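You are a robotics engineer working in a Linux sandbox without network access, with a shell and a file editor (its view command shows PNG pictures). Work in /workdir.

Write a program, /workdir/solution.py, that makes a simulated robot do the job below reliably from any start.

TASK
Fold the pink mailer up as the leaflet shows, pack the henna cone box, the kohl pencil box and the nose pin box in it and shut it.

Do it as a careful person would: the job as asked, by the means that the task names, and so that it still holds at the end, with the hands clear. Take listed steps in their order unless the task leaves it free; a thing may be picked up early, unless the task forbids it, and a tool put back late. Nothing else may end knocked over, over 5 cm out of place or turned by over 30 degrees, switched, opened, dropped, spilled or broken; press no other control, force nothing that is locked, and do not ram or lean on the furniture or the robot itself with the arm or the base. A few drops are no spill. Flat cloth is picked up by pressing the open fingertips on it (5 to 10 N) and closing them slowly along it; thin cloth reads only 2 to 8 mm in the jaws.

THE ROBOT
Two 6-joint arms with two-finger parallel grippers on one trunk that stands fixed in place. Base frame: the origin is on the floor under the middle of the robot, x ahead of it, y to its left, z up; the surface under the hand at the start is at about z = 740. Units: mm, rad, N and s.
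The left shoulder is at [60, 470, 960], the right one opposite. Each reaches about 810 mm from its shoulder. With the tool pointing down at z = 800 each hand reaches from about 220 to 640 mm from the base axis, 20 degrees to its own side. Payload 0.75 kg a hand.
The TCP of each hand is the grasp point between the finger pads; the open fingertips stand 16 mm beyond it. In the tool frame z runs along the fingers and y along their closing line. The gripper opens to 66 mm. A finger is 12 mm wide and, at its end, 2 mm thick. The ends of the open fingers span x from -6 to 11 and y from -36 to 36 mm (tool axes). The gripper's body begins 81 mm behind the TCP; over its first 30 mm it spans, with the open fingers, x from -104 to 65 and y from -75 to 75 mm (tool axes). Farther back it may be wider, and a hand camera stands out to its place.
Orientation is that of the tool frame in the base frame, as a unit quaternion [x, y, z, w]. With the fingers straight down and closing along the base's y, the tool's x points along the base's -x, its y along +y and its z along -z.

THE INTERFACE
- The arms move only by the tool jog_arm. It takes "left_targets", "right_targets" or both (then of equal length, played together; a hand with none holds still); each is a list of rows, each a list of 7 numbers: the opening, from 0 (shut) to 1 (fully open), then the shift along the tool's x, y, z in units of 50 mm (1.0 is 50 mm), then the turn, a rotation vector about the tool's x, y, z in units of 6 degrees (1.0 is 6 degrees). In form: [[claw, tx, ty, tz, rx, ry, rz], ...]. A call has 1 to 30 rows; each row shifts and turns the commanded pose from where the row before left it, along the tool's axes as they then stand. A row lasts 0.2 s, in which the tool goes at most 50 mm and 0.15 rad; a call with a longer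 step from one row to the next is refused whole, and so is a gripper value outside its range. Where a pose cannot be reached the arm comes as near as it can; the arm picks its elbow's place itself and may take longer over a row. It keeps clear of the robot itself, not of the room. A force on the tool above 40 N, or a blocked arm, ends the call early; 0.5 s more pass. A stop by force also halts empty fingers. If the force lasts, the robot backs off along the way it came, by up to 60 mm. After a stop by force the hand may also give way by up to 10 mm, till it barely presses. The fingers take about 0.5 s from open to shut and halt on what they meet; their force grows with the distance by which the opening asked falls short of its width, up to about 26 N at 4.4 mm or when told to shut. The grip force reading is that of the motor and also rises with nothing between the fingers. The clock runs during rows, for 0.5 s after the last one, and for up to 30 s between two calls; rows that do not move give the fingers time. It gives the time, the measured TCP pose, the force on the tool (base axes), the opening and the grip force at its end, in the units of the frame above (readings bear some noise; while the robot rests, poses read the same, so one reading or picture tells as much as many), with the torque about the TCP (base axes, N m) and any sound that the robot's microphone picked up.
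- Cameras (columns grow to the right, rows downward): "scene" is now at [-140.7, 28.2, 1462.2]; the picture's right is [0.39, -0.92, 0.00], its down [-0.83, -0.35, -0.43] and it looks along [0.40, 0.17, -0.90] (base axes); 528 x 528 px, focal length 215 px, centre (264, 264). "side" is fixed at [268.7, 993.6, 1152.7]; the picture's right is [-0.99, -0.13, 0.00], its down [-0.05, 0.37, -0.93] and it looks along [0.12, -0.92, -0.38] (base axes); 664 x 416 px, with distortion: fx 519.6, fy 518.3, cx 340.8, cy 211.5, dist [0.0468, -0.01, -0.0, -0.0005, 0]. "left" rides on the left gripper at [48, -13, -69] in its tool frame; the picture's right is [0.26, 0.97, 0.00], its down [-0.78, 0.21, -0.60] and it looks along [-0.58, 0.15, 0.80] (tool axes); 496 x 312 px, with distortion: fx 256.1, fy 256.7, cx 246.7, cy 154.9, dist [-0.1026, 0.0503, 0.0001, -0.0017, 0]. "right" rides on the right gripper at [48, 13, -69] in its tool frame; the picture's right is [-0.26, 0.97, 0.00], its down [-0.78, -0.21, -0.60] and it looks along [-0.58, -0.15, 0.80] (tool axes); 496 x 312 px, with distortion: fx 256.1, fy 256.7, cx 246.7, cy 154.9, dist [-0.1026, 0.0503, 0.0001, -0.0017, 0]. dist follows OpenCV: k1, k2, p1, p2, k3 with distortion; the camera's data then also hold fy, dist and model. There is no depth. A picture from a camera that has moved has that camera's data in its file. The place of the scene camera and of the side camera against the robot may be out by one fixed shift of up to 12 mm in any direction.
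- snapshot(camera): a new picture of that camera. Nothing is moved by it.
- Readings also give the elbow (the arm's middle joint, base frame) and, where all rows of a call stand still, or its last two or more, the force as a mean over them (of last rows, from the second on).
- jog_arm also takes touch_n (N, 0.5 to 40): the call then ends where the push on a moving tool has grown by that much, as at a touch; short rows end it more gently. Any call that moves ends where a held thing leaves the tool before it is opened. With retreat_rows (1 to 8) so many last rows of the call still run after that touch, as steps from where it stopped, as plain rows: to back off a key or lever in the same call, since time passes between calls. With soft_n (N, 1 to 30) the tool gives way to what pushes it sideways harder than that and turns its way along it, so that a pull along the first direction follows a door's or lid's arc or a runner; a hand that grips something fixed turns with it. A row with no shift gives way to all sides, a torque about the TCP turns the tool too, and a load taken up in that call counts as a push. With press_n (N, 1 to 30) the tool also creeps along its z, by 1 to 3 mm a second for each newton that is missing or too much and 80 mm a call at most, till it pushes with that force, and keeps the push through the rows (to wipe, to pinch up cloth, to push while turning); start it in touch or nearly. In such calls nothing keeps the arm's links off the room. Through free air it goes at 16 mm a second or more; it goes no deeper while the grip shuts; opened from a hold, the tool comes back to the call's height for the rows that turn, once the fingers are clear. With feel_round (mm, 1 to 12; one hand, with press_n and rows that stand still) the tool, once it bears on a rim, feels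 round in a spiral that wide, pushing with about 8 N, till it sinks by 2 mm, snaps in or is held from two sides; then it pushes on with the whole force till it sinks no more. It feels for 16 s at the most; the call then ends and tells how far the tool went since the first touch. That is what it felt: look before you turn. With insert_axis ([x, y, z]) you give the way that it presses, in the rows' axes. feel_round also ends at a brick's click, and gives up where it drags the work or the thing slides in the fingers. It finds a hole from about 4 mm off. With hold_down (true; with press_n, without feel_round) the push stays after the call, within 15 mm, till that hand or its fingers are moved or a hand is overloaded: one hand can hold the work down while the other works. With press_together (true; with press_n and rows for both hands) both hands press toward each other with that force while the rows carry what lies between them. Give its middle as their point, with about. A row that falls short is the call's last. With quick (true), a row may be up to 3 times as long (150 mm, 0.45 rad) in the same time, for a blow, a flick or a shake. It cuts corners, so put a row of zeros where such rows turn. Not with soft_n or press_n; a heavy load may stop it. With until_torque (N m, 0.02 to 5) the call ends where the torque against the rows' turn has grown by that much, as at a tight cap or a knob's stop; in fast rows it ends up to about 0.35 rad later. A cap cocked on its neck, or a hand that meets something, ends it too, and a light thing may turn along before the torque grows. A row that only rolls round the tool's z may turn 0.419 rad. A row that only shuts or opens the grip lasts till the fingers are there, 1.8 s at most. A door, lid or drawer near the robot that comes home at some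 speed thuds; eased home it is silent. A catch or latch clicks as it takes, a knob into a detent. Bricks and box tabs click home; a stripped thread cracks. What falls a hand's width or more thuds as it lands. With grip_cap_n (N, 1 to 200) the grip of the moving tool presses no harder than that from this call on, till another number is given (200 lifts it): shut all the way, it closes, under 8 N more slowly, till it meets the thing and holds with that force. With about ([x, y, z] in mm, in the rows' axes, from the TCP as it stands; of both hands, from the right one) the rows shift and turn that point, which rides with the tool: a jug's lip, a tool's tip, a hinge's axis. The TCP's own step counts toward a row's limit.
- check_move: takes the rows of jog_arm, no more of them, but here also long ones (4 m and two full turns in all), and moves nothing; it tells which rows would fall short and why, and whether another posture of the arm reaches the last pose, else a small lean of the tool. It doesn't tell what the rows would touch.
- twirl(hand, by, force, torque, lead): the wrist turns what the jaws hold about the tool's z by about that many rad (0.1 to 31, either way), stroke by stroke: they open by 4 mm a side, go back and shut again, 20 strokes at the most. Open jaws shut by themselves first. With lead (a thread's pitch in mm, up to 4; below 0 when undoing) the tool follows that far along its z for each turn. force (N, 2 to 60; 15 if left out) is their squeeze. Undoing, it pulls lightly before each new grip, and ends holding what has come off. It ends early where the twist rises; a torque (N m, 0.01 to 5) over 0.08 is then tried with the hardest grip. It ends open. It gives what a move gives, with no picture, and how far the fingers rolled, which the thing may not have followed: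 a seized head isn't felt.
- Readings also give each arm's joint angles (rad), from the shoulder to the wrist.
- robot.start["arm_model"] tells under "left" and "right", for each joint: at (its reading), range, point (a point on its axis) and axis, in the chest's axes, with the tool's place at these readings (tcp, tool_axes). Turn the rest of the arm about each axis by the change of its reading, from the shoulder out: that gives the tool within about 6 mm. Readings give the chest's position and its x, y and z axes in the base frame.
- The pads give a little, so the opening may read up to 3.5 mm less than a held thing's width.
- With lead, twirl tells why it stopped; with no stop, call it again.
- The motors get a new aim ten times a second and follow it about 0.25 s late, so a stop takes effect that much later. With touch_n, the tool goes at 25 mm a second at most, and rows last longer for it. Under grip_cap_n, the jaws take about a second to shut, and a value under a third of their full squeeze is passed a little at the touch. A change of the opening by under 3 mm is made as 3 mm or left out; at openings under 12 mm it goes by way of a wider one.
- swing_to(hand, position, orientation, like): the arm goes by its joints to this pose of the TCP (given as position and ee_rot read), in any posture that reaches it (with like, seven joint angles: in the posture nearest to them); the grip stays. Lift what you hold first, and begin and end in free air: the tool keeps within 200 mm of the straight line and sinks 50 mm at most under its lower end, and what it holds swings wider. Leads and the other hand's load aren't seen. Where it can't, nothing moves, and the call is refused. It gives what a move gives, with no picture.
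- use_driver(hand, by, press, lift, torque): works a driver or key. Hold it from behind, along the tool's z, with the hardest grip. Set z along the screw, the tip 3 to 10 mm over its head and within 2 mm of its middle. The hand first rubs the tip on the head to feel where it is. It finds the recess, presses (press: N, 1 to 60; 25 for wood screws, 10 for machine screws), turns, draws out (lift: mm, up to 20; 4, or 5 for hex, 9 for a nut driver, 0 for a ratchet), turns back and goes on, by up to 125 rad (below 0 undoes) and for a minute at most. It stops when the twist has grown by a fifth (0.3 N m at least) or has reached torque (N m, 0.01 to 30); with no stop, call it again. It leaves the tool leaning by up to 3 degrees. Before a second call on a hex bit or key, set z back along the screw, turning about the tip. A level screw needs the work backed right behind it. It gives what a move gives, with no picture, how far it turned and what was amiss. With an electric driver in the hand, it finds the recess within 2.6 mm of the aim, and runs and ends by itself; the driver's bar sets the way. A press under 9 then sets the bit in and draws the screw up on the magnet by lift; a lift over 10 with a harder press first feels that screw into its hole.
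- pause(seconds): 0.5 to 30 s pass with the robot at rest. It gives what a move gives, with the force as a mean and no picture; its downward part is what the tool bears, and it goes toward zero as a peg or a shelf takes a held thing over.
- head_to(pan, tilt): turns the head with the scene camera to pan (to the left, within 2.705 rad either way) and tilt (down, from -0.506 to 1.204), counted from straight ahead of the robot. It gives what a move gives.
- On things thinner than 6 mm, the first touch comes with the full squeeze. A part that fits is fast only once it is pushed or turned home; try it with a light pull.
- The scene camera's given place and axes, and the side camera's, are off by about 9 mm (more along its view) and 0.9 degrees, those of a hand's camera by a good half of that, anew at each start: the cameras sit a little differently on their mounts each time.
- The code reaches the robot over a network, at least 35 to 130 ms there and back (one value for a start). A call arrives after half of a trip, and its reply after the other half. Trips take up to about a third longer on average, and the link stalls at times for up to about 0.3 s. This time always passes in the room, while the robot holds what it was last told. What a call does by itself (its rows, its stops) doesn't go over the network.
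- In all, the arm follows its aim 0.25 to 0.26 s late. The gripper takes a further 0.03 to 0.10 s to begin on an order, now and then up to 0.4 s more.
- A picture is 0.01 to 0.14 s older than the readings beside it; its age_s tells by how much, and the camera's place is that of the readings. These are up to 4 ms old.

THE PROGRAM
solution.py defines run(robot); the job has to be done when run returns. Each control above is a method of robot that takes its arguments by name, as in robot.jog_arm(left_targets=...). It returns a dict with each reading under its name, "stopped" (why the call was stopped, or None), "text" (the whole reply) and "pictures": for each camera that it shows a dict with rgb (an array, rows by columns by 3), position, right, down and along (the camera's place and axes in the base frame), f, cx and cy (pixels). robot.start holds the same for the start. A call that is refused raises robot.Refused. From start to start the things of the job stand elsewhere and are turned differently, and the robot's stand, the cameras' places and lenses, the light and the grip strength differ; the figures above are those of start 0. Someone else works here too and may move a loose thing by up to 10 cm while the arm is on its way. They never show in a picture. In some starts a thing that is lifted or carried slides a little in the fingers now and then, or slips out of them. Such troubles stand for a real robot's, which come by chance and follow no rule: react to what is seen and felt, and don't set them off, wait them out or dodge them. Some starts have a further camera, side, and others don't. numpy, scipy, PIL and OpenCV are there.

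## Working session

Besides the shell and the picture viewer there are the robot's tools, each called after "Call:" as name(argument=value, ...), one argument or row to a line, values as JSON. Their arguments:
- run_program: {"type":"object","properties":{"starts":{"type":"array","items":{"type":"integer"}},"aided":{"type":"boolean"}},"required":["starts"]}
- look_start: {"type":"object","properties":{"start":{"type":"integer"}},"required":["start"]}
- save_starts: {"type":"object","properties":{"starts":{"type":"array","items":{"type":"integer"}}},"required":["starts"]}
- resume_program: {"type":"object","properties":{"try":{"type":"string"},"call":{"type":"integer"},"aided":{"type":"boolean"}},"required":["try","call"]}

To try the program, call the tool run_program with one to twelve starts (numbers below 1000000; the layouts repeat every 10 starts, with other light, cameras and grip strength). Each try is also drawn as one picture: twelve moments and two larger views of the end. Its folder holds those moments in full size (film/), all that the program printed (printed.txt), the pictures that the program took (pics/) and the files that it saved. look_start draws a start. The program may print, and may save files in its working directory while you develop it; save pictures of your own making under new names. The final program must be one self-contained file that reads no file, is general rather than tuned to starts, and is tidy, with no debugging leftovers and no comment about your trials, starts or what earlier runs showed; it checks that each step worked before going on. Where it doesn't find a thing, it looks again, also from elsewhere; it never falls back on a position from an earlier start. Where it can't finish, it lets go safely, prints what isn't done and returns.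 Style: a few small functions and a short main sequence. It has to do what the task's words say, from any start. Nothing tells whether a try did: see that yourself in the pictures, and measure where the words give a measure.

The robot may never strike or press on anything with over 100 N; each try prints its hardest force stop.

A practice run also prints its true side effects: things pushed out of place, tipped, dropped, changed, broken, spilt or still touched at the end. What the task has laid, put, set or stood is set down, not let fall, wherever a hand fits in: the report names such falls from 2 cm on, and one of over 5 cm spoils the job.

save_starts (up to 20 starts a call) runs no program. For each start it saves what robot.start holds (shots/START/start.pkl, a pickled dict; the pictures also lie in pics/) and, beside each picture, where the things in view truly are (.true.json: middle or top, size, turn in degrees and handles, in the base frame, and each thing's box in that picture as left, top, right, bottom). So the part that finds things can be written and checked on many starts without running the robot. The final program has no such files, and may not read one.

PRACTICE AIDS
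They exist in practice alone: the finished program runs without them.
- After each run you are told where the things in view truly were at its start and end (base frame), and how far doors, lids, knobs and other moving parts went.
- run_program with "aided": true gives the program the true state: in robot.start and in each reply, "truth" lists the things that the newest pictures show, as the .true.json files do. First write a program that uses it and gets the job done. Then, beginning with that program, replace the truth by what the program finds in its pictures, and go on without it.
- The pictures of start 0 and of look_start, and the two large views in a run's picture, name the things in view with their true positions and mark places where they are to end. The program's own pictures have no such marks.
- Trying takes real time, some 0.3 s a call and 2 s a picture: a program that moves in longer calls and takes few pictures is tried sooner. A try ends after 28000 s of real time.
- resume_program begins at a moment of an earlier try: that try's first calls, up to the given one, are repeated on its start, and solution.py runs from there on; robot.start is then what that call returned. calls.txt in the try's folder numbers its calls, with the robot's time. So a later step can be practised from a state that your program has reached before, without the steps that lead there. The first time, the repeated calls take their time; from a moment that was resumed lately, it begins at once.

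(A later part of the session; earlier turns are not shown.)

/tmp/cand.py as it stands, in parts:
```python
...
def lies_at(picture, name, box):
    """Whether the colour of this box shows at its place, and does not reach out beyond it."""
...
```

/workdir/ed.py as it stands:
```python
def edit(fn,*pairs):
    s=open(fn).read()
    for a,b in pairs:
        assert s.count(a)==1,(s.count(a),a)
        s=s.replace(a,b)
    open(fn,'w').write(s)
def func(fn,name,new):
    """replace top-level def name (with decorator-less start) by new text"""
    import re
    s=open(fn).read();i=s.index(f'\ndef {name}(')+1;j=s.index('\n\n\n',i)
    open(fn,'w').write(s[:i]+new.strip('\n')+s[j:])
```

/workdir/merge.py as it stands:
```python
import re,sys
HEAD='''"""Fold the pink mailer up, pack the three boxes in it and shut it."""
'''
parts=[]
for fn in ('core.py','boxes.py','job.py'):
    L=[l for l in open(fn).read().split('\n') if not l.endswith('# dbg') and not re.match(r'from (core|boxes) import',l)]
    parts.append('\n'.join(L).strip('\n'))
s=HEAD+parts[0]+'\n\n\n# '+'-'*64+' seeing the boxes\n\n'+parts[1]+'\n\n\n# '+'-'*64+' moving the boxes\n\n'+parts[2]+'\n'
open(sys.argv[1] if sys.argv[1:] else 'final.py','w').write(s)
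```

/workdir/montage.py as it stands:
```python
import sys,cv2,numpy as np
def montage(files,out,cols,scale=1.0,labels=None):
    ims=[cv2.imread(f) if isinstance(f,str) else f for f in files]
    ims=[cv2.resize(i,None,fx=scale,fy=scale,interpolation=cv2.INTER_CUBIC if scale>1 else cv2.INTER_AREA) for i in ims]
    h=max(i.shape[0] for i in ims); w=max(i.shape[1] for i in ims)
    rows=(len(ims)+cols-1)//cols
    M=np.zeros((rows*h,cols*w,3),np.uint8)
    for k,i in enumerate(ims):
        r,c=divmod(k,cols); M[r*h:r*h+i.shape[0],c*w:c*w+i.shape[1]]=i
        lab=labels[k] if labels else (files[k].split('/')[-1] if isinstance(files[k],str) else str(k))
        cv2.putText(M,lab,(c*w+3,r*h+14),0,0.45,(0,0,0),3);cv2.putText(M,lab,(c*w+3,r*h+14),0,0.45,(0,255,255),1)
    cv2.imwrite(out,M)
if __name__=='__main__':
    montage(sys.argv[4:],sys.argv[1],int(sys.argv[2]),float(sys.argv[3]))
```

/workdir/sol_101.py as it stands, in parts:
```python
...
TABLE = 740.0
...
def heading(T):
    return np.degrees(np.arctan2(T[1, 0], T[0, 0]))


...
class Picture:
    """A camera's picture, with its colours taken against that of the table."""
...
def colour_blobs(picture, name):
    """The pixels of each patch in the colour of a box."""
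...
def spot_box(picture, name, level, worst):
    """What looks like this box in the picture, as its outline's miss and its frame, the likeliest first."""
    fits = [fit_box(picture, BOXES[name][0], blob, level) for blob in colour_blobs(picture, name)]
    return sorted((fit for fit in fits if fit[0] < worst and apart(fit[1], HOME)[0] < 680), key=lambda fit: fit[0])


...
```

View /workdir/runs/101_start98/film.png

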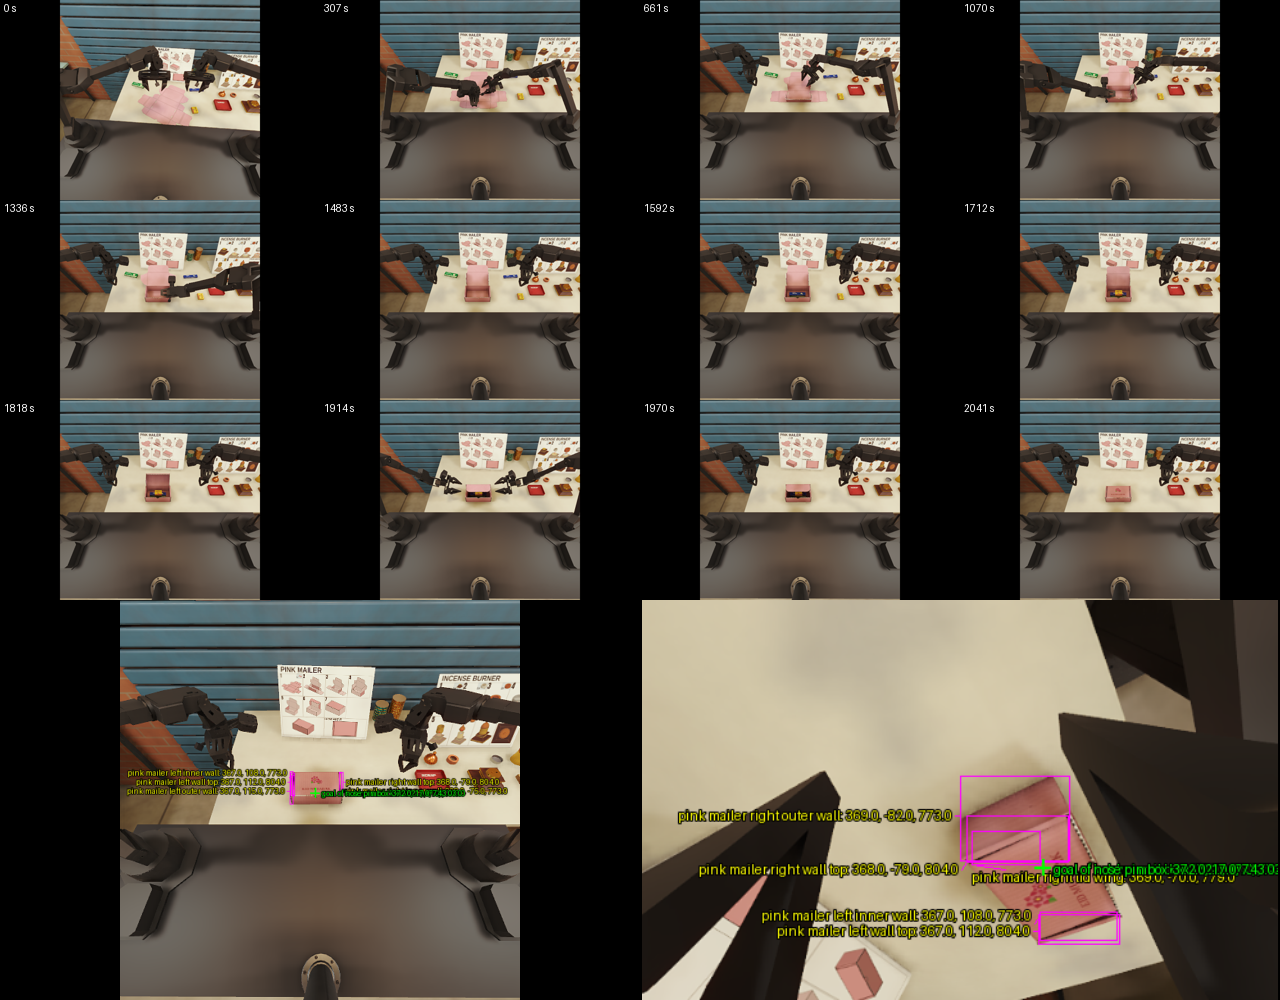

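View /workdir/runs/101_start96/film.png

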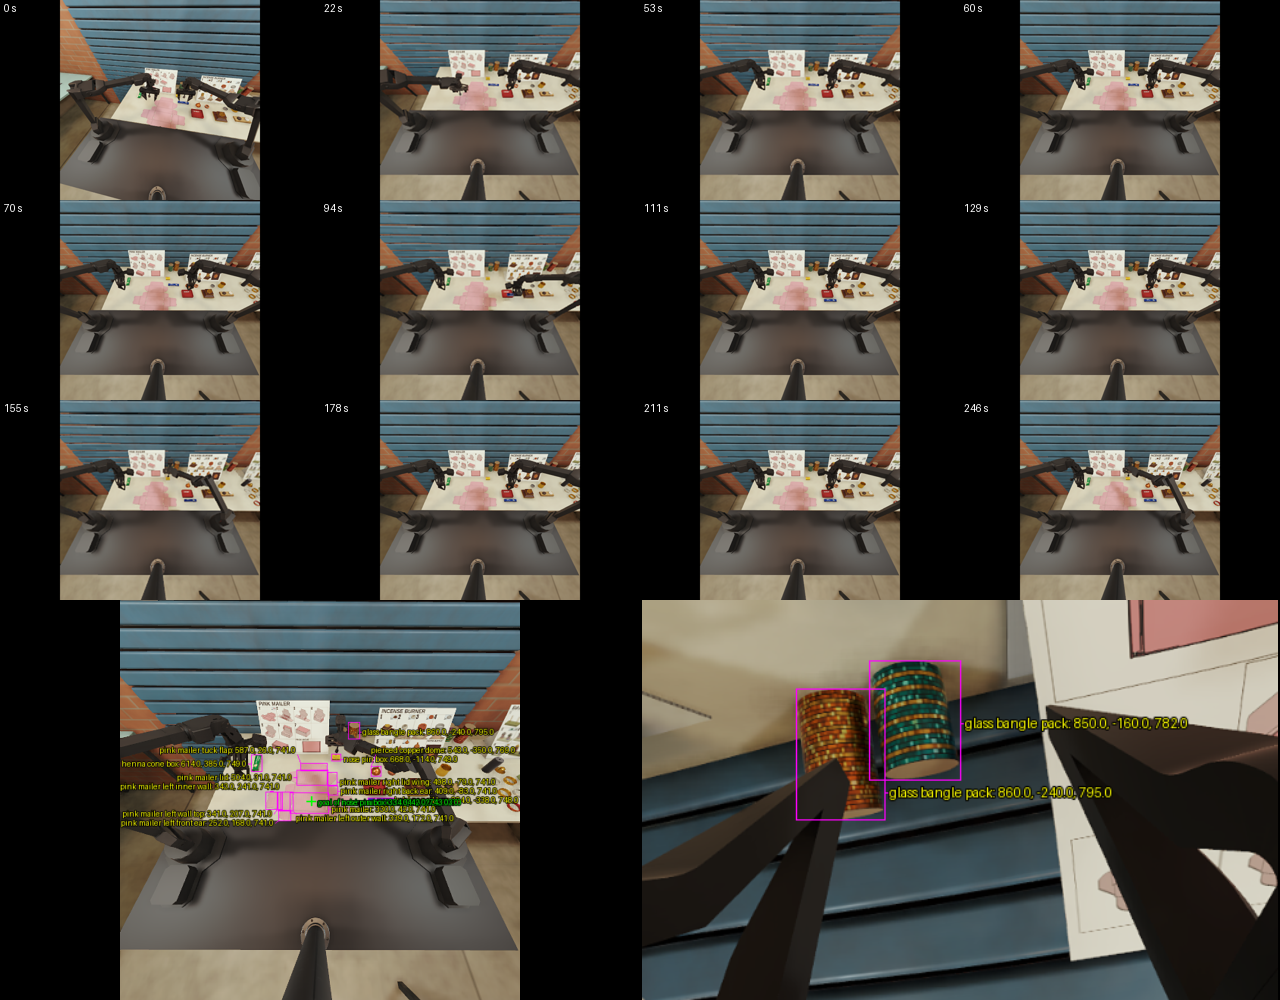

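```bash
cd /workdir && cat boxes.py; sed -n 92,125p runs/101_start96/calls.txt | cut -c1-260; ls runs/101_start96/pics | grep png | tail -40 | tr '\n' ' '
```

```text
from core import *

# name: size, and the least and the most of its hue, saturation and brightness against the table
BOXES = {'henna cone box': ((125, 40, 18), (110, 0.3, 0.2), (168, 1, 9)),
         'kohl pencil box': ((130, 28, 16), (218, 0.4, 0.2), (252, 1, 9)),
         'nose pin box': ((55, 45, 18), (33, 0.4, 0.5), (68, 1, 9))}


def corners(size):
    return np.array(list(itertools.product((-0.5, 0.5), (-0.5, 0.5), (0, 1)))) * size


def kernel(size):
    return cv2.getStructuringElement(cv2.MORPH_ELLIPSE, (size, size))


def colour_blobs(picture, name):
    """The pixels of each patch in the colour of a box."""
    _, least, most = BOXES[name]
    mask = cv2.inRange(picture.hsv, least, most) & (picture.hsv[..., 1] * picture.hsv[..., 2] > 0.14)
    mask = mask & (cv2.blur(np.float32(mask), (3, 3)) > 0.3)
    count, labels = cv2.connectedComponents(cv2.dilate(mask, kernel(5)))
    hue = (picture.hsv[..., 0] - least[0]) / (most[0] - least[0])
    blobs = [np.argwhere(mask & (labels == k)) for k in range(1, count)]
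    return [blob[:, ::-1] + 0.5 for blob in blobs if len(blob) > 25 and 0.2 < np.median(hue[tuple(blob.T)]) < 0.8]


def fit_box(picture, size, blob, level):
    """The frame of a box that fills this patch, and by how many mm its outline misses that of the patch."""
    ways = np.array([(np.cos(a), np.sin(a)) for a in np.radians(range(0, 360, 15))])
    rim = blob[(blob @ ways.T).argmax(0)]
    seen, extent = sample(picture.clear, rim) > 0.5, (rim * ways).sum(1) + 0.5
    middle = picture.on_level([blob.mean(0)], level + size[2])[0]
    scale = np.linalg.norm(middle - picture.place[:3, 3]) / picture.data['f']
    if seen.sum() < 8 or not 0.15 < len(blob) * scale ** 2 / (size[0] * size[1]) < 4:
        return np.inf, None

    def misses(x):
        outline = picture.pixels(carry(flat(*x, level), corners(size)))
        over = np.nan_to_num((outline @ ways.T).max(0) - extent, nan=50) * scale
        return np.where(seen, over, np.minimum(over, 0.02 * over))
    fit = min((least_squares(misses, [*middle[:2], yaw]) for yaw in (0, 45, 90, 135)), key=lambda f: f.cost)
    return np.sqrt(2 * fit.cost / seen.sum()), flat(*fit.x, level)


def spot_box(picture, name, level, worst):
    """What looks like this box in the picture, as its outline's miss and its frame, the likeliest first."""
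    fits = [fit_box(picture, BOXES[name][0], blob, level) for blob in colour_blobs(picture, name)]
    print('spot', name, *[f'{miss:.1f}@{box[:2, 3]}' for miss, box in fits if miss < worst + 4 and abs(box[1, 3]) < 640])  # dbg
    return sorted((fit for fit in fits if fit[0] < worst and apart(fit[1], HOME)[0] < 680), key=lambda fit: fit[0])


def lies_at(picture, name, box):
    """Whether the colour of this box shows at its place, and does not reach out beyond it."""
    size, shares = BOXES[name][0], []
    for blob in colour_blobs(picture, name):
        points = [carry(np.linalg.inv(box), picture.on_level(blob, box[2, 3] + z)) for z in (0, 6, 12, size[2])]
        inside = np.all(np.abs(points)[..., :2] < np.add(size[:2], 20) / 2, axis=2).any(0)
        shares += list(inside) if inside.any() else []
    print('lies', name, len(shares), np.mean(shares or [0]).round(2))  # dbg
    return len(shares) > 500 and np.mean(shares) > 0.93
92 123.0 s jog_arm
93 123.8 s jog_arm
94 123.8 s snapshot
95 125.4 s jog_arm
96 129.4 s jog_arm
97 129.5 s snapshot
98 129.5 s snapshot
99 129.6 s snapshot
100 130.9 s jog_arm
101 131.6 s jog_arm
102 134.6 s jog_arm
103 134.6 s snapshot
104 138.0 s jog_arm
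105 139.4 s jog_arm
106 140.1 s jog_arm
107 140.9 s jog_arm
108 141.0 s snapshot
109 142.5 s jog_arm
110 146.5 s jog_arm
111 146.6 s snapshot
112 146.6 s snapshot
113 146.7 s snapshot
114 147.9 s jog_arm
115 148.7 s jog_arm
116 151.7 s jog_arm
117 151.7 s snapshot
118 155.2 s jog_arm
119 156.5 s jog_arm
120 156.6 s snapshot
121 158.3 s jog_arm
122 162.3 s jog_arm
123 162.4 s snapshot
124 162.4 s snapshot
125 162.5 s snapshot
098_scene.png 099_left.png 100_right.png 104_right.png 110_right.png 114_scene.png 115_left.png 116_right.png 120_right.png 126_right.png 130_scene.png 131_left.png 132_right.png 136_right.png 140_right.png 143_scene.png 144_left.png 145_right.png 149_right.png 153_right.png 156_scene.png 157_left.png 158_right.png 162_right.png 166_right.png 169_scene.png 170_left.png 171_right.png 175_right.png 181_right.png 184_scene.png 185_left.png 186_right.png 190_right.png 196_right.png 199_scene.png 200_left.png 201_right.png 205_right.png 210_right.png 
```

```bash
cd /workdir && grep -n -i "click\|sound" runs/101_start98/calls.txt | cut -c1-250; echo; for s in 90 91 92 93 94 95 97 99; do echo $s $(grep -c -i click runs/101_start$s/calls.txt); done; head -c 600 runs/101_start98/calls.txt
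```

```text
90 0
91 0
92 0
93 0
94 0
95 0
97 0
99 0
1 2.1 s swing_to
2 4.0 s swing_to
3 5.2 s head_to
4 6.1 s jog_arm
5 6.4 s snapshot
6 7.3 s snapshot
7 12.9 s jog_arm
8 13.1 s snapshot
9 18.2 s jog_arm
10 18.4 s snapshot
11 22.6 s jog_arm
12 22.7 s snapshot
13 29.0 s jog_arm
14 29.1 s snapshot
15 32.7 s jog_arm
16 32.9 s snapshot
17 36.1 s jog_arm
18 36.4 s snapshot
19 39.5 s jog_arm
20 39.6 s snapshot
21 44.1 s jog_arm
22 44.2 s snapshot
23 47.9 s jog_arm
24 48.0 s snapshot
25 53.1 s jog_arm
26 53.2 s snapshot
27 56.7 s jog_arm
28 56.8 s snapshot
29 59.3 s jog_arm
30 60.3 s jog_arm
31 60.4 s snapshot
32 66.8 s jog_arm
33 67.0 s snapshot
```

```bash
cd /workdir && P=runs/101_start96/pics; python montage.py /tmp/m96.png 3 0.85 $P/104_right.png $P/110_right.png $P/126_right.png $P/140_right.png $P/153_right.png $P/210_right.png; ls runs/101_start98/pics | grep png | wc -l;  ls runs/101_start98/pics | grep png | tail -5
```

```text
309
986_right.png
990_scene.png
997_scene.png
998_left.png
999_right.png
```

View /tmp/m96.png

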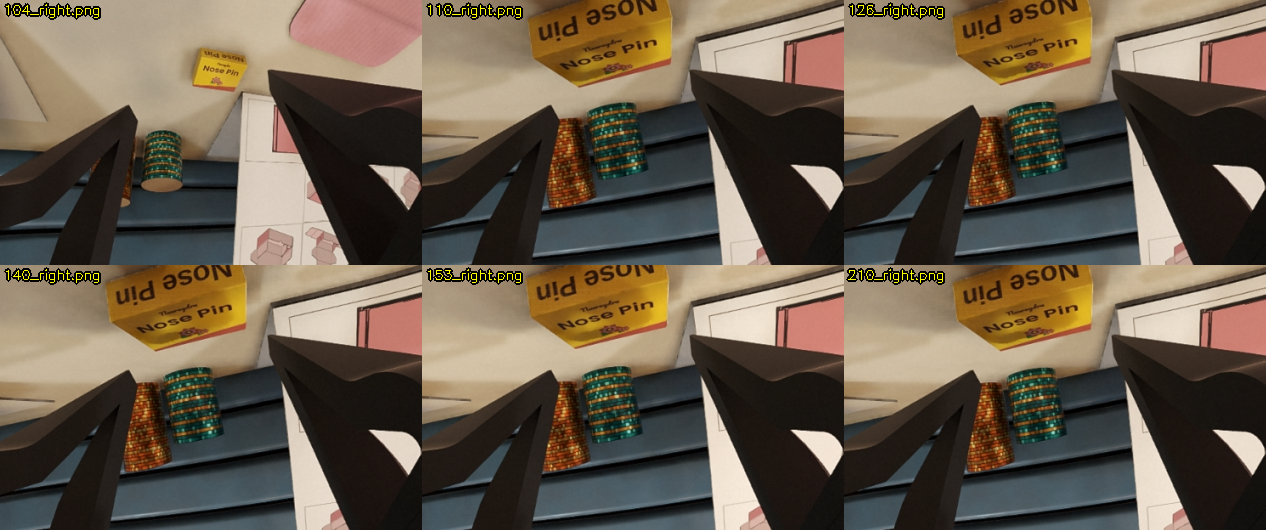

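```bash
cd /workdir && sed -n '/^class Picture/,/^def /p' core.py; sed -n '/    def look/,/^    def \|^def /p' core.py; ls *.py
```

```text
class Picture:
    """A camera's picture, with its colours taken against that of the table."""

    def __init__(self, data, white=None):
        self.data, self.rgb = data, np.float32(data['rgb'])
        self.place = frame(squared([data['right'], data['down'], data['along']]), data['position'])
        self.white = self.table_colour() if white is None else white
        self.light = self.rgb.mean(2)
        self.hsv = cv2.cvtColor(self.rgb / self.white, cv2.COLOR_RGB2HSV)
        self.pink = np.clip(self.rgb / self.white @ np.float32([1, -1.6, 0.6]), 0, 0.4)
        self.lit = np.float32(cv2.blur(self.hsv[..., 2], (5, 5)) > 0.4)
        dark = cv2.morphologyEx(np.uint8(self.hsv[..., 2] < 0.33), cv2.MORPH_OPEN, np.ones((7, 7), np.uint8))
        self.clear = np.float32(cv2.erode(1 - dark, np.ones((7, 7), np.uint8), borderValue=0))

    def table_colour(self):
        at = self.pixels(list(itertools.product(range(240, 640, 8), range(-480, 480, 8), [TABLE])))
        rgb = np.stack([sample(channel, at) for channel in self.rgb.transpose(2, 0, 1)], 1)
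        rgb = rgb[rgb.min(1) > 0.55 * np.maximum(rgb.max(1), np.nanpercentile(rgb, 70))]
        pink = rgb @ (1, -1.6, 0.6) / rgb.sum(1)
        return np.median(rgb[pink < np.percentile(pink, 10) + 0.03], 0)

    def votes(self):
        """1 where the picture shows pink card, -1 where it shows the table, 0 where that cannot be told."""
        hue, saturation, _ = self.hsv.transpose(2, 0, 1)
        card = (self.pink > 0.13) & ((hue > 290) | (hue < 20))
        return self.lit * (np.float32(card) - ((self.pink < 0.11) & (saturation < 0.35)))

    def pixels(self, points, place=None):
        """Where points show in the picture; NaN far out of view."""
        place, d = self.place if place is None else place, self.data
        seen = (np.asarray(points, float) - place[:3, 3]) @ place[:3, :3]
        xy = seen[..., :2] / np.maximum(seen[..., 2:], 1e-3)
        xy[np.linalg.norm(xy, axis=-1) > 2.2] = np.nan
        x, y, (k1, k2, p1, p2, k3) = xy[..., 0], xy[..., 1], d.get('dist', np.zeros(5))
        r2 = x * x + y * y
        s = 1 + r2 * (k1 + r2 * (k2 + r2 * k3))
        return np.stack([d['f'] * (x * s + 2 * p1 * x * y + p2 * (r2 + 2 * x * x)) + d['cx'],
                         d.get('fy', d['f']) * (y * s + p1 * (r2 + 2 * y * y) + 2 * p2 * x * y) + d['cy']], -1)

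    def normals(self, points, along, outward, place=None):
        """Pixels of edge points, and the picture's directions across the edges, outwards."""
        at = self.pixels(points, place)
        tangent = self.pixels(points + 0.5 * along, place) - at
        normal = tangent[:, ::-1] * [1, -1] / (np.linalg.norm(tangent, axis=1, keepdims=True) + 1e-9)
        return at, normal * np.sign(((self.pixels(points + outward, place) - at) * normal).sum(1))[:, None]

    def on_level(self, pixels, z):
        """The points at the height z that show at these pixels."""
        d = self.data
        lens = np.array([[d['f'], 0, d['cx']], [0, d.get('fy', d['f']), d['cy']], [0, 0, 1]])
        rays = cv2.undistortPoints(np.float32(pixels)[:, None], lens, np.array(d.get('dist', [])))[:, 0]
        rays = np.c_[rays, np.ones(len(rays))] @ self.place[:3, :3].T
        return self.place[:3, 3] + rays * (z - self.place[2, 3]) / np.minimum(rays[:, 2:], -0.05)


def sample(image, pixels):
    def look(self, arm=None):
        """A picture from the camera of this arm, or else of the scene; its place is as calibrated."""
        name = arm.name if arm else 'scene'
        reply = self.robot.snapshot(camera=name)
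        picture = Picture(reply['pictures'][name], self.whites.get(name))
        self.whites[name] = picture.white
        if arm and arm.mount is not None:
            picture.place = arm.tool(arm.q) @ arm.mount
        elif not arm and self.head is not None:
            picture.place = self.head
        self.seen(name, reply, picture)  # dbg
        return picture


def hand(p, point=(0, 0, -1), camera=(-1, 0, 0)):
ba.py
boxes.py
cal1.py
clear.py
core.py
core_065.py
core_070.py
core_071.py
core_084.py
core_085.py
core_086.py
core_087.py
cq.py
cq2.py
dev.py
devsol.py
dragchk.py
dry.py
e86.py
e87.py
e88.py
e89.py
e90.py
e91.py
ed.py
ev.py
ev2.py
ev3.py
exp1.py
final.py
fing.py
fing2.py
fing3.py
fitk.py
hh.py
job.py
job_065.py
job_070.py
job_071.py
job_084.py
job_085.py
job_086.py
job_087.py
job_old4.py
job_old5.py
lay.py
lg.py
lib0.py
lidchk.py
merge.py
mk.py
montage.py
rs.py
show.py
sol_089.py
sol_091.py
sol_094.py
sol_101.py
solution.py
t1.py
t10.py
t11.py
t12.py
t13.py
t14.py
t15.py
t16.py
t17.py
t2.py
t20.py
t21.py
t22.py
t3.py
t4.py
t5.py
t6.py
t7.py
t8.py
t9.py
vl.py
vw.py
```

```bash
cd /workdir && cat runs/101_start96/pics/110_right.json | head -c 900; echo; cat > t30.py <<'E'
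import json,glob,sys
from sol_101 import *
from montage import montage
def load(f,white=None):
    d=json.load(open(f[:-4]+'.json')); d['rgb']=cv2.imread(f)[...,::-1].copy()
    return Picture(d,white)
if __name__=='__main__':
    P='runs/101_start96/pics/'
    w=load(P+'022_right.png').white; print(w)
    ims=[]
    box=spot_box(load(P+'104_right.png',w),'nose pin box',TABLE,9); print([(m,b[:3,3],heading(b)) for m,b in box])
    for n in (104,110,126,140,153,210):
        p=load(P+f'{n}_right.png',w); im=cv2.imread(P+f'{n}_right.png')
        for k,b in enumerate(colour_blobs(p,'nose pin box')):
            b=b.astype(int); im[b[:,1],b[:,0]]=[(255,0,0),(0,255,0),(0,0,255),(255,0,255)][k%4]
        ims.append(im)
        if n==110:
            for x,y in ((100,60),(70,50),(110,30),(200,60),(200,20),(150,40),(280,40)): print((x,y),p.hsv[y-3:y+3,x-3:x+3].reshape(-1,3).mean(0))
    montage(ims,'/tmp/m96.png',3,0.85)
E
python t30.py
```

```text
{"position": [575.2, -103.9, 799.1], "right": [0.1585, 0.9643, 0.2124], "down": [0.0801, -0.2269, 0.9706], "along": [0.9841, -0.1368, -0.1132], "f": 256.1, "cx": 246.7, "cy": 154.9, "fy": 256.7, "dist": [-0.1026, 0.0503, 0.0001, -0.0017, 0], "model": "radial", "age_s": 0.022}
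[209.56294 193.28142 169.28763]
[(np.float64(2.121636268066117), array([ 669.65612916, -115.16815983,  740.        ]), np.float64(89.9355752369837))]
(100, 60) [34.05227     0.10940792  0.6785286 ]
(70, 50) [30.748148    0.09068707  0.7156429 ]
(110, 30) [36.196724    0.14797664  0.64552325]
(200, 60) [37.330513    0.78160214  0.53775936]
(200, 20) [30.976662   0.8435822  0.3997738]
(150, 40) [27.306894    0.72251904  0.31732708]
(280, 40) [49.00834     0.81204075  0.931436  ]
```

View /tmp/m96.png

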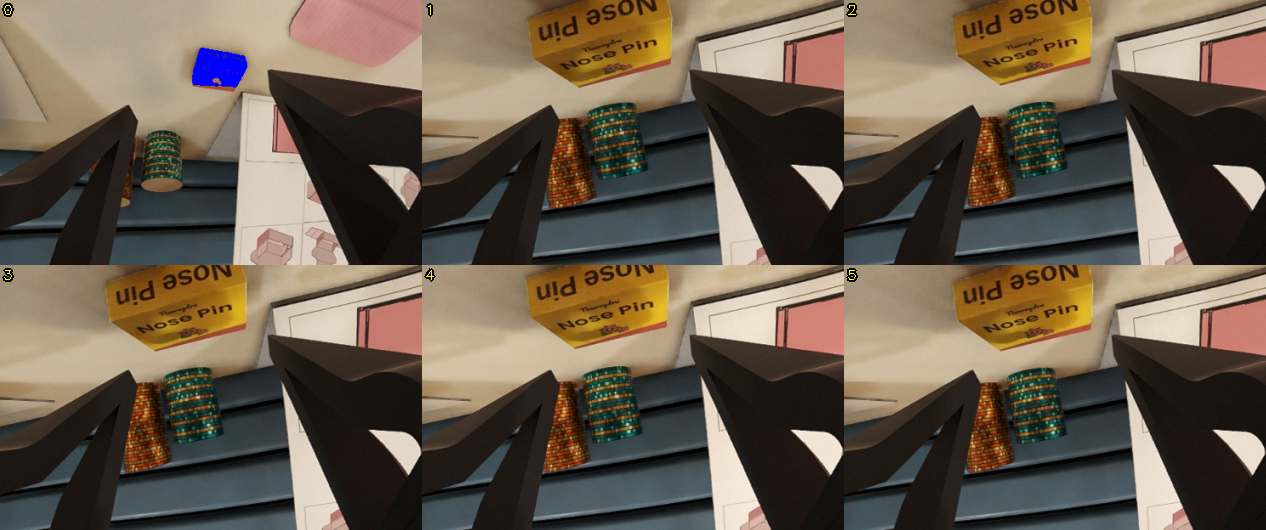

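```bash
cd /workdir && python - <<'E'
import glob,cv2,re
from montage import montage
ims=[];labs=[]
for s in (90,91,92,93,94,95,97,98,99):
    f=cv2.imread(f'runs/101_start{s}/film.png')
    fs=sorted(glob.glob(f'runs/101_start{s}/pics/*_left.png'),key=lambda p:int(p.split('/')[-1].split('_')[0]))
    ims.append(cv2.imread(fs[-1]));labs.append(str(s))
montage(ims,'/tmp/ends.png',3,0.85,labs)
E
```

```text
(no output)
```

View /tmp/ends.png

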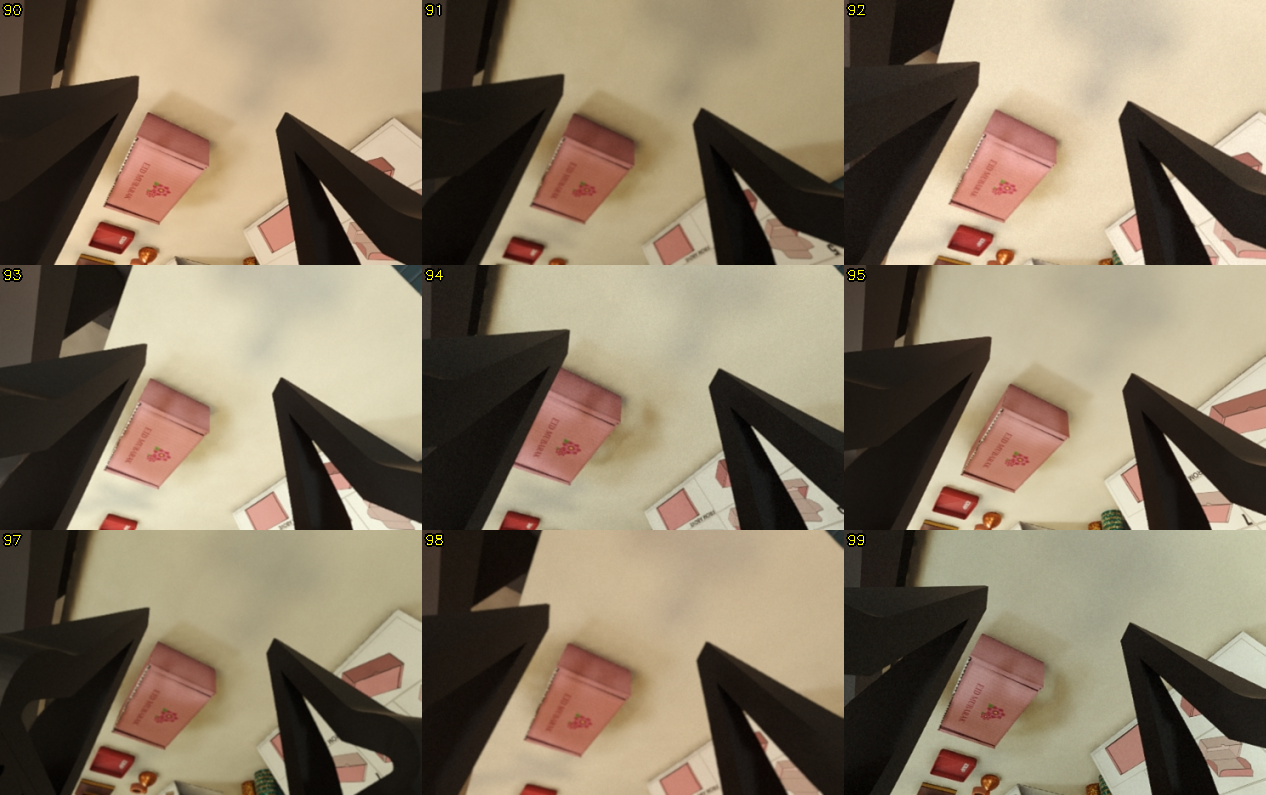

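```bash
cd /workdir && grep -v "s jog_arm$\|s snapshot$\|s pause$" runs/101_start90/calls.txt | head; python - <<'E'
from ed import edit
edit('boxes.py',
("""    hue = (picture.hsv[..., 0] - least[0]) / (most[0] - least[0])
    blobs = [np.argwhere(mask & (labels == k)) for k in range(1, count)]
    return [blob[:, ::-1] + 0.5 for blob in blobs if len(blob) > 25 and 0.2 < np.median(hue[tuple(blob.T)]) < 0.8]
""",
"""    hue = (picture.hsv[..., 0] - least[0]) / (most[0] - least[0]) - 0.5
    blobs = [np.argwhere(mask & (labels == k)) for k in range(1, count)]
    return [blob[:, ::-1] + 0.5 for blob in blobs if len(blob) > 25 and abs(np.median(hue[tuple(blob.T)])) <= slack]
"""),
('''def colour_blobs(picture, name):
    """The pixels of each patch in the colour of a box."""''','''def colour_blobs(picture, name, slack=0.3):
    """The pixels of each patch in the colour of a box; on the whole its hue may be off by slack times its range."""'''),
("""    for blob in colour_blobs(picture, name):
        points""","""    for blob in colour_blobs(picture, name, 0.5):       # the hand's shadow shifts the hue
        points"""))
E
python merge.py cand.py && cat > t31.py <<'E'
import json,glob,sys,cand,sol_101,cv2,numpy as np
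def load(f,white=None):
    d=json.load(open(f[:-4]+'.json')); d['rgb']=cv2.imread(f)[...,::-1].copy()
    return cand.Picture(d,white)
P='runs/101_start96/pics/'
w=load(P+'022_right.png').white
for a,b in ((104,110),(120,126),(136,140),(149,153),(162,166),(175,181),(190,196),(205,210)):
    box=cand.spot_box(load(P+f'{a}_right.png',w),'nose pin box',cand.TABLE,9)[0][1]
    p=load(P+f'{b}_right.png',w)
    print(a,b,box[:2,3],sol_101.lies_at(p,'nose pin box',box),cand.lies_at(p,'nose pin box',box),[len(x) for x in cand.colour_blobs(p,'nose pin box',0.5)])
E
python t31.py
```

```text
1 1.7 s swing_to
2 3.7 s swing_to
3 5.0 s head_to
104 110 [ 669.65612916 -115.16815983] False True [10713, 114, 26, 46, 129, 43, 37, 28, 32, 28, 64]
120 126 [ 668.87485019 -115.39031787] False True [10376, 80, 27, 46, 101, 46, 35, 31, 34, 69]
136 140 [ 668.86073658 -115.28395162] False True [10546, 111, 72, 99, 57, 33, 29, 34, 33, 27]
149 153 [ 669.1881749 -115.3881172] False True [10714, 34, 87, 87, 93, 53, 37, 29, 71]
162 166 [ 669.17405857 -115.10295584] False True [10203, 101, 72, 101, 47, 32, 29, 31, 65]
175 181 [ 669.60994805 -115.09445751] False True [10650, 110, 49, 105, 48, 40, 26, 27, 58]
190 196 [ 670.3989138  -114.89681085] False True [10267, 78, 26, 46, 85, 43, 31, 27, 31, 57]
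205 210 [ 669.50479918 -115.35075451] False True [10527, 117, 76, 94, 54, 34, 29, 27, 69]
```

```bash
cd /workdir && for s in 90 92 93 99; do echo "== $s"; awk '$4=="pause"{printf "%d(%d) ", $1, $2-t; t=$2}' runs/101_start$s/calls.txt; echo; done; sed -n '/^class Rig/,/    def other/p' core.py | head -60; sed -n '/^def near/,/^def /p;/^def apart/,/^def /p' core.py
```

```text
== 90
269(417) 285(31) 313(45) 344(49) 369(43) 387(35) 415(43) 442(47) 460(35) 487(44) 541(93) 553(22) 626(132) 708(150) 877(310) 886(22) 924(65) 933(21) 1154(376) 1225(153) 1289(127) 1297(18) 
== 92
253(368) 289(53) 315(43) 334(35) 364(45) 391(46) 422(59) 449(41) 504(92) 516(21) 589(127) 673(149) 825(282) 834(21) 872(63) 881(21) 1105(362) 1138(67) 1203(122) 1211(18) 
== 93
204(303) 233(43) 259(42) 277(34) 305(44) 332(46) 350(34) 377(41) 432(91) 444(20) 515(127) 595(140) 744(277) 753(20) 791(64) 800(20) 986(289) 1019(67) 1065(82) 1073(17) 
== 99
222(338) 252(45) 276(40) 294(35) 324(45) 351(47) 369(34) 397(43) 472(124) 484(20) 555(127) 642(148) 791(280) 800(21) 838(65) 847(21) 1028(281) 1061(68) 1105(82) 1113(17) 
class Rig:
    """The robot with its two arms, and what it knows of the things."""

    def __init__(self, robot):
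        self.robot = robot
        self.left, self.right = self.arms = [Arm(name, robot.start) for name in SIDE]
        self.clicked = self.carrying = False
        self.whites = {}                    # the table's colour in each camera
        self.surveys = []                   # frames of the blank, each with the hands' sights of it
        self.head = None                    # true frame of the scene camera
        self.base = HOME                    # frame of the mailer's base
        self.angles = {}                    # its hinge angles, as expected
        self.fitted = {}                    # and as last seen
        self.pictures = []                  # in these pictures
        self.places = {}                    # for each box, where it was left and which arm was there

    def other(self, arm):
def apart(A, B):
    return np.linalg.norm(A[:3, 3] - B[:3, 3]), np.linalg.norm(rotvec(A[:3, :3] @ B[:3, :3].T))


def above(T, height):
def near(A, B, length):
    return apart(A, B)[0] < length and apart(A, B)[1] < length / 170


HOME = flat(370, 15, 0)                 # where the mailer is worked on


# ---------------------------------------------------------------- arms

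class Arm:
    """One arm: its kinematics, its measured faults and the state of its command."""
    JOINTS = [0, 1, 3, 4, 5, 6]
    LAG = np.array([[-2.5, -5.5, -13, -3, -5.5, -2], [2.5, 0, 2.5, 3, 4.5, 2]]) / 1000
    GIVE = np.array([60, 30, 25, 45, 35, 60]) / 1000
    STIFFNESS = np.array([110, 300, 330, 80, 160, 15]) * 1000.0

    def __init__(self, name, start):
        model, chest = start['arm_model'][name], np.array([0, 0, 960.0])
        self.name, self.side = name, SIDE[name]
        self.zero = np.array(model['at'])[self.JOINTS]
        self.range = np.array(model['range'])[self.JOINTS]
        self.pivots = np.array(model['point'])[self.JOINTS] + chest
        self.axes = np.array([unit(a) for a in np.array(model['axis'])[self.JOINTS]])
        self.rest = frame(squared(model['tool_axes']), model['tcp'] + chest)
        self.offset = np.zeros(6)           # true joint angles less their readings
        self.mount = None                   # the camera in the tool frame
        self.command = self.zero.copy()     # joint angles last commanded
        self.goal = self.zero.copy()        # joint readings last aimed at
        self.sense = np.zeros(6)            # way in which each joint last moved
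        self.load = np.zeros(6)             # what is commanded on top, to push
        self.lag = self.LAG.copy()          # how far each joint trails, going back and going on
        self.run = np.zeros(6)              # how far each joint has gone since it last turned back
        self.unsure = np.zeros(6, bool)     # joints whose command is only guessed, since a move was cut short
        self.opening = JAW
        self.pinned = None                  # where the fingertips hold the mailer down
        self.read(start)

    def read(self, reply):
        self.q = np.array(reply[self.name + '_joint angles'])[self.JOINTS]
        self.gap = reply[self.name + '_finger_gap']
        self.force = np.array(reply[self.name + '_wrist_force'])

    def forward(self, q):
        """Tool frame and Jacobian at these joint angles."""
        R, t, axes, pivots = np.eye(3), np.zeros(3), [], []
        for axis, pivot, angle in zip(self.axes, self.pivots, q - self.zero):
            axes.append(R @ axis)
            pivots.append(R @ pivot + t)
            R = R @ spin(axis * angle)
            t = pivots[-1] - R @ pivot
        T = frame(R, t) @ self.rest
        return T, np.vstack([np.cross(axes, T[:3, 3] - pivots).T, 200 * np.transpose(axes)])

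    def tool(self, q):
        return self.forward(q + self.offset)[0]

    def tip(self, q=None):
        """True frame of the fingertips."""
        return self.tool(self.q if q is None else q) @ frame(p=TIP)

    def solve(self, tip, q, anew=False):
        """Joint readings near q that bring the fingertips to this frame, or None.

        With anew, the wrist is bent its usual way, whatever posture q leads to."""
        want, q = tip @ frame(p=-TIP), q + self.offset
        for _ in range(80):
            T, J = self.forward(q)
            miss = np.r_[want[:3, 3] - T[:3, 3], 200 * rotvec(want[:3, :3] @ T[:3, :3].T)]
            if np.linalg.norm(miss) < 0.02:
                break
            step = np.linalg.solve(J.T @ J + 9 * np.eye(6), J.T @ miss)
            q = q + step * min(1, 0.3 / np.abs(step).max())
        else:
            return None
        if anew:
            if q[4] < 0:
                q = q * [1, 1, 1, 1, -1, 1] + [0, 0, 0, np.pi, 0, np.pi]
            q = (q + np.pi) % (2 * np.pi) - np.pi
        q = q - self.offset
        low = self.range[:, 0] + [0.05, 0.05, 0.25, 0.05, 0.05, 0.05]
        return q if np.all((q > low) & (q < self.range[:, 1] - 0.05)) else None

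    def follow(self, tip, anew=False):
        """The next joint readings for this frame; at the end of its reach the hand leans a little to get there."""
        axis = np.cross(self.pivots[1] - tip[:3, 3], tip[:3, 2])
        for degrees in (0, 1, 2, 4, 7):
            q = self.solve(frame(turn(axis, degrees) @ tip[:3, :3], tip[:3, 3]), self.goal, anew)
            if q is not None:
                return q
        raise Failed(f'the {self.name} hand cannot reach {tip[:3, 3].round()}')

    def swing(self, tip):
        """Joint readings, one set a row, that lead to this frame by an even turn of all joints.

        The shoulder keeps the fingertips from sinking under the lower end of the way."""
        end = self.follow(tip, anew=True)
        count = int(np.max(np.abs(end - self.goal) / [0.06, 0.06, 0.07, 0.1, 0.1, 0.12])) + 1
        way, floor = np.linspace(self.goal, end, count + 1)[1:], min(self.tip(self.goal)[2, 3], tip[2, 3])
        for q in way:
            q[1] += max(0, floor - self.tip(q)[2, 3]) / self.forward(q)[1][2, 1]
        return way

    def pressing(self, tip, force, point=None):
        """The frame to aim at so that the fingers, held up at this frame, push with that force."""
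        q = self.follow(tip)
        tool, J = self.forward(q + self.offset)
        lever = (tip[:3, 3] if point is None else point) - tool[:3, 3]
        return self.tip(q + J.T @ np.r_[force, np.cross(lever, force) / 200] / self.STIFFNESS)

    def leads(self):
        """By how much each joint's command has to lead its goal, going back and going on."""
        wrist = carry(self.forward(self.goal)[0], (0, 0, -200)) - self.pivots[1]
        return self.lag - np.outer([1, 0], [0, 8.8e-5 * np.hypot(*wrist[:2]), 0, 0, 0, 0])

    def aim(self, q):
        """Command the joints to q, with their friction and sag allowed for; gives the tool's step."""
        step = np.where(np.abs(q - self.goal) > 3e-4, q - self.goal, 0)
        self.run = np.where(step * self.sense < 0, 0, self.run) + np.abs(step)
        self.sense = np.where(step, np.sign(step), self.sense)
        self.goal = self.goal + step
        (back, on), before = self.leads(), self.forward(self.command)[0]
        self.command = self.goal + (on + back) / 2 + self.sense * (on - back) / 2 + self.load
        return before, self.forward(self.command)[0]

    def rows(self, before, after, count):
        rows = []
        for k in range(count):
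            step = np.linalg.inv(between(before, after, k / count)) @ between(before, after, (k + 1) / count)
            rows.append([self.opening / JAW, *step[:3, 3] / 50, *rotvec(step[:3, :3]) / np.radians(6)])
        return np.array(rows).tolist()

    def learn(self):
        """After a move through free air, take what the joints lack of their goal as lag."""
        shown = self.unsure & (self.run > 0.06)
        shift = 0.8 * (self.q - self.goal) * shown
        self.command, self.goal, self.unsure = self.command + shift, self.goal + shift, self.unsure & ~shown
        for lag, sense in zip(self.lag, (-1, 1)):
            lag += 0.25 * np.clip(self.goal - self.q, -0.006, 0.006) * (self.sense == sense) * (self.run > 0.02)
        self.run[:] = 0

    def trim(self):
        """Set the command to make up for what the joints lack of their goal."""
        miss = self.goal - self.q
        self.load = self.load + np.where(miss * self.sense > 0, miss, 0)
        self.sense = np.where(np.abs(miss) > 0.002, np.sign(miss), self.sense)

    def lose_command(self):
        """After a stop, the command is the one that keeps the arm where it has got to."""
        self.goal, self.sense, self.unsure = self.q.copy(), np.zeros(6), np.ones(6, bool)
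        self.command = self.q + 0.9 * self.leads().mean(0)


class Rig:
    """The robot with its two arms, and what it knows of the things."""

    def __init__(self, robot):
        self.robot = robot
        self.left, self.right = self.arms = [Arm(name, robot.start) for name in SIDE]
        self.clicked = self.carrying = False
        self.whites = {}                    # the table's colour in each camera
        self.surveys = []                   # frames of the blank, each with the hands' sights of it
        self.head = None                    # true frame of the scene camera
        self.base = HOME                    # frame of the mailer's base
        self.angles = {}                    # its hinge angles, as expected
        self.fitted = {}                    # and as last seen
        self.pictures = []                  # in these pictures
        self.places = {}                    # for each box, where it was left and which arm was there

    def other(self, arm):
        return self.left if arm is self.right else self.right

    def jog(self, rows, **options):
        self.reply = self.robot.jog_arm(**{arm.name + '_targets': r for arm, r in rows.items()}, **options)
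        for arm in self.arms:
            arm.read(self.reply)
        self.clicked |= 'click' in self.reply['text']
        return self.reply['stopped']

    def play(self, rows, **options):
        count = max(len(r) for r in rows.values())
        for arm in rows:
            rows[arm] = rows[arm] + [[arm.opening / JAW] + [0] * 6] * (count - len(rows[arm]))
        for k in range(0, count, 30):
            stopped = self.jog({arm: r[k:k + 30] for arm, r in rows.items()}, **options)
            short = [arm for arm in rows if f'{arm.name} hand out of reach' in self.reply['text']]
            for arm in short:
                arm.unsure[:] = True
            if stopped:
                self.recover([arm for arm in self.arms if arm not in rows])
            if 'held thing left' in (stopped or ''):
                raise Slipped(k + int(re.search(r'row (\d+)', stopped + ' row 30')[1]))
            if stopped or short and k + 30 < count:
                raise Stopped(f"a move was cut short: {stopped or 'out of reach'}")

    def recover(self, resting=()):
        """A stop leaves both commands where the arms are; a hand that was at rest takes up its own again."""
        kept = {arm: (arm.command, arm.goal, arm.sense) for arm in resting}
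        for attempt in range(4):
            rows = {}
            for arm in self.arms:
                arm.lose_command()
            if not kept or attempt == 3:
                return
            for arm in resting:
                rows[arm] = arm.rows(arm.forward(arm.command)[0], arm.forward(kept[arm][0])[0], 6)
                arm.command, arm.goal, arm.sense = kept[arm]
            if not self.jog(rows):
                return

    def step(self, rows, goals, pace=48):
        """Add the rows that take the arms to these joint angles together, by pace mm a row at most."""
        steps = {arm: arm.aim(q) for arm, q in goals.items()}
        count = int(max(max(length / pace, angle / 0.14) for length, angle in (apart(*s) for s in steps.values()))) + 1
        for arm, step in steps.items():
            rows.setdefault(arm, []).extend(arm.rows(*step, count))

    def plan(self, ways, pace):
        """The rows that take the arms through their ways together, and how many lead to each frame."""
        rows, ends, here = {}, [], {arm: arm.tip(arm.goal) for arm in ways}
        for k in range(max(len(way) for way in ways.values())):
            there = {arm: way[min(k, len(way) - 1)] for arm, way in ways.items()}
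            for arm in ways:
                if isinstance(there[arm], tuple):
                    there[arm], arm.opening = there[arm]
            spans = [apart(here[arm], there[arm]) for arm in ways]
            count = int(max(max(length / pace, angle / min(0.1, pace / 100)) for length, angle in spans)) + 1
            for t in np.arange(1, count + 1) / count:
                goals = {arm: arm.follow(between(here[arm], there[arm], t)) for arm in ways}
                self.step(rows, goals, min(48, 1.5 * pace))
            here = there
            ends.append(len(rows[arm]))
        return rows, ends

    def move(self, ways, pace=30, free=True, exact=False, loaded=False):
        """Take the arms through their lists of fingertip frames together, by pace mm a row.

        A frame may come paired with the opening that the fingers take on the way to it."""
        before = {arm: dict(vars(arm)) for arm in ways}
        for arm in () if loaded else ways:
            arm.load = np.zeros(6)
        try:
            rows, ends = self.plan(ways, pace)
        except Failed:
            for arm in ways:
                vars(arm).update(before[arm])
            raise
        goals = {arm: arm.goal for arm in ways}
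        try:
            self.play(rows)
        except Slipped as slip:
            print('slip', slip.row)  # dbg
            if self.carrying:
                raise
            done = min(int(np.searchsorted(ends, slip.row)), len(ends) - 1)
            rest = {arm: way[min(done, len(way) - 1):] for arm, way in ways.items()}
            return self.move(rest, pace, False, exact, loaded)
        for arm in ways if free else ():
            arm.learn()
        for _ in range(2 if exact else 0):
            off = [arm for arm in ways if apart(arm.tip(), arm.tip(goals[arm]))[0] > 1.2]
            for arm in off:
                arm.trim()
            if off:
                self.settle({arm: goals[arm] for arm in off})

    def settle(self, goals, pace=48):
        """Command the arms anew to joint angles close by."""
        rows = {}
        self.step(rows, goals, pace)
        try:
            self.play(rows)
        except Slipped:
            if self.carrying:
                raise
            self.settle(goals, pace)

    def push(self, arm, way, pace=8, stride=2, settle=0):
        """Move against springy card, making up on the way for what the joints give under its load."""
        for part in [way[k:k + stride] for k in range(0, len(way), stride)] + [way[-1:]] * settle:
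            self.move({arm: part}, pace, free=False, loaded=True)
            arm.load = np.clip(arm.load + arm.goal - arm.q, -arm.GIVE, arm.GIVE)

    def bear(self, arm, force):
        """Push with the fingertips where they are."""
        tool, J = arm.forward(arm.goal + arm.offset)
        lever = arm.tip(arm.goal)[:3, 3] - tool[:3, 3]
        arm.load = J.T @ np.r_[force, np.cross(lever, force) / 200] / arm.STIFFNESS
        arm.sense = np.where(np.abs(arm.load) > 0.002, np.sign(arm.load), arm.sense)
        self.settle({arm: arm.goal}, pace=4)

    def jump(self, arm, tip):
        """Swing the arm to this frame; its command is then known exactly."""
        q = arm.follow(tip, anew=True)
        tool = arm.forward(q)[0]
        arm.read(self.robot.swing_to(hand=arm.name, position=tool[:3, 3].tolist(), like=np.insert(q, 2, 0).tolist(),
                                     orientation=Rotation.from_matrix(tool[:3, :3]).as_quat().tolist()))
        arm.lose_command()
        arm.command, arm.load, arm.unsure = q, np.zeros(6), np.zeros(6, bool)

    def swing(self, tips):
        """Take each arm to its frame through free air, by its joints."""
        rows = {}
        for arm, way in {arm: arm.swing(tip) for arm, tip in tips.items()}.items():
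            arm.load = np.zeros(6)
            for q in way:
                self.step(rows, {arm: q})
        self.play(rows)
        for arm in tips:
            arm.learn()

    def grip(self, openings, rows=4, **options):
        for arm, opening in openings.items():
            arm.opening = opening
        self.play({arm: [[arm.opening / JAW] + [0] * 6] * rows for arm in openings}, **options)

    def look(self, arm=None):
        """A picture from the camera of this arm, or else of the scene; its place is as calibrated."""
        name = arm.name if arm else 'scene'
        reply = self.robot.snapshot(camera=name)
        picture = Picture(reply['pictures'][name], self.whites.get(name))
        self.whites[name] = picture.white
        if arm and arm.mount is not None:
            picture.place = arm.tool(arm.q) @ arm.mount
        elif not arm and self.head is not None:
            picture.place = self.head
        self.seen(name, reply, picture)  # dbg
        return picture


def hand(p, point=(0, 0, -1), camera=(-1, 0, 0)):
```

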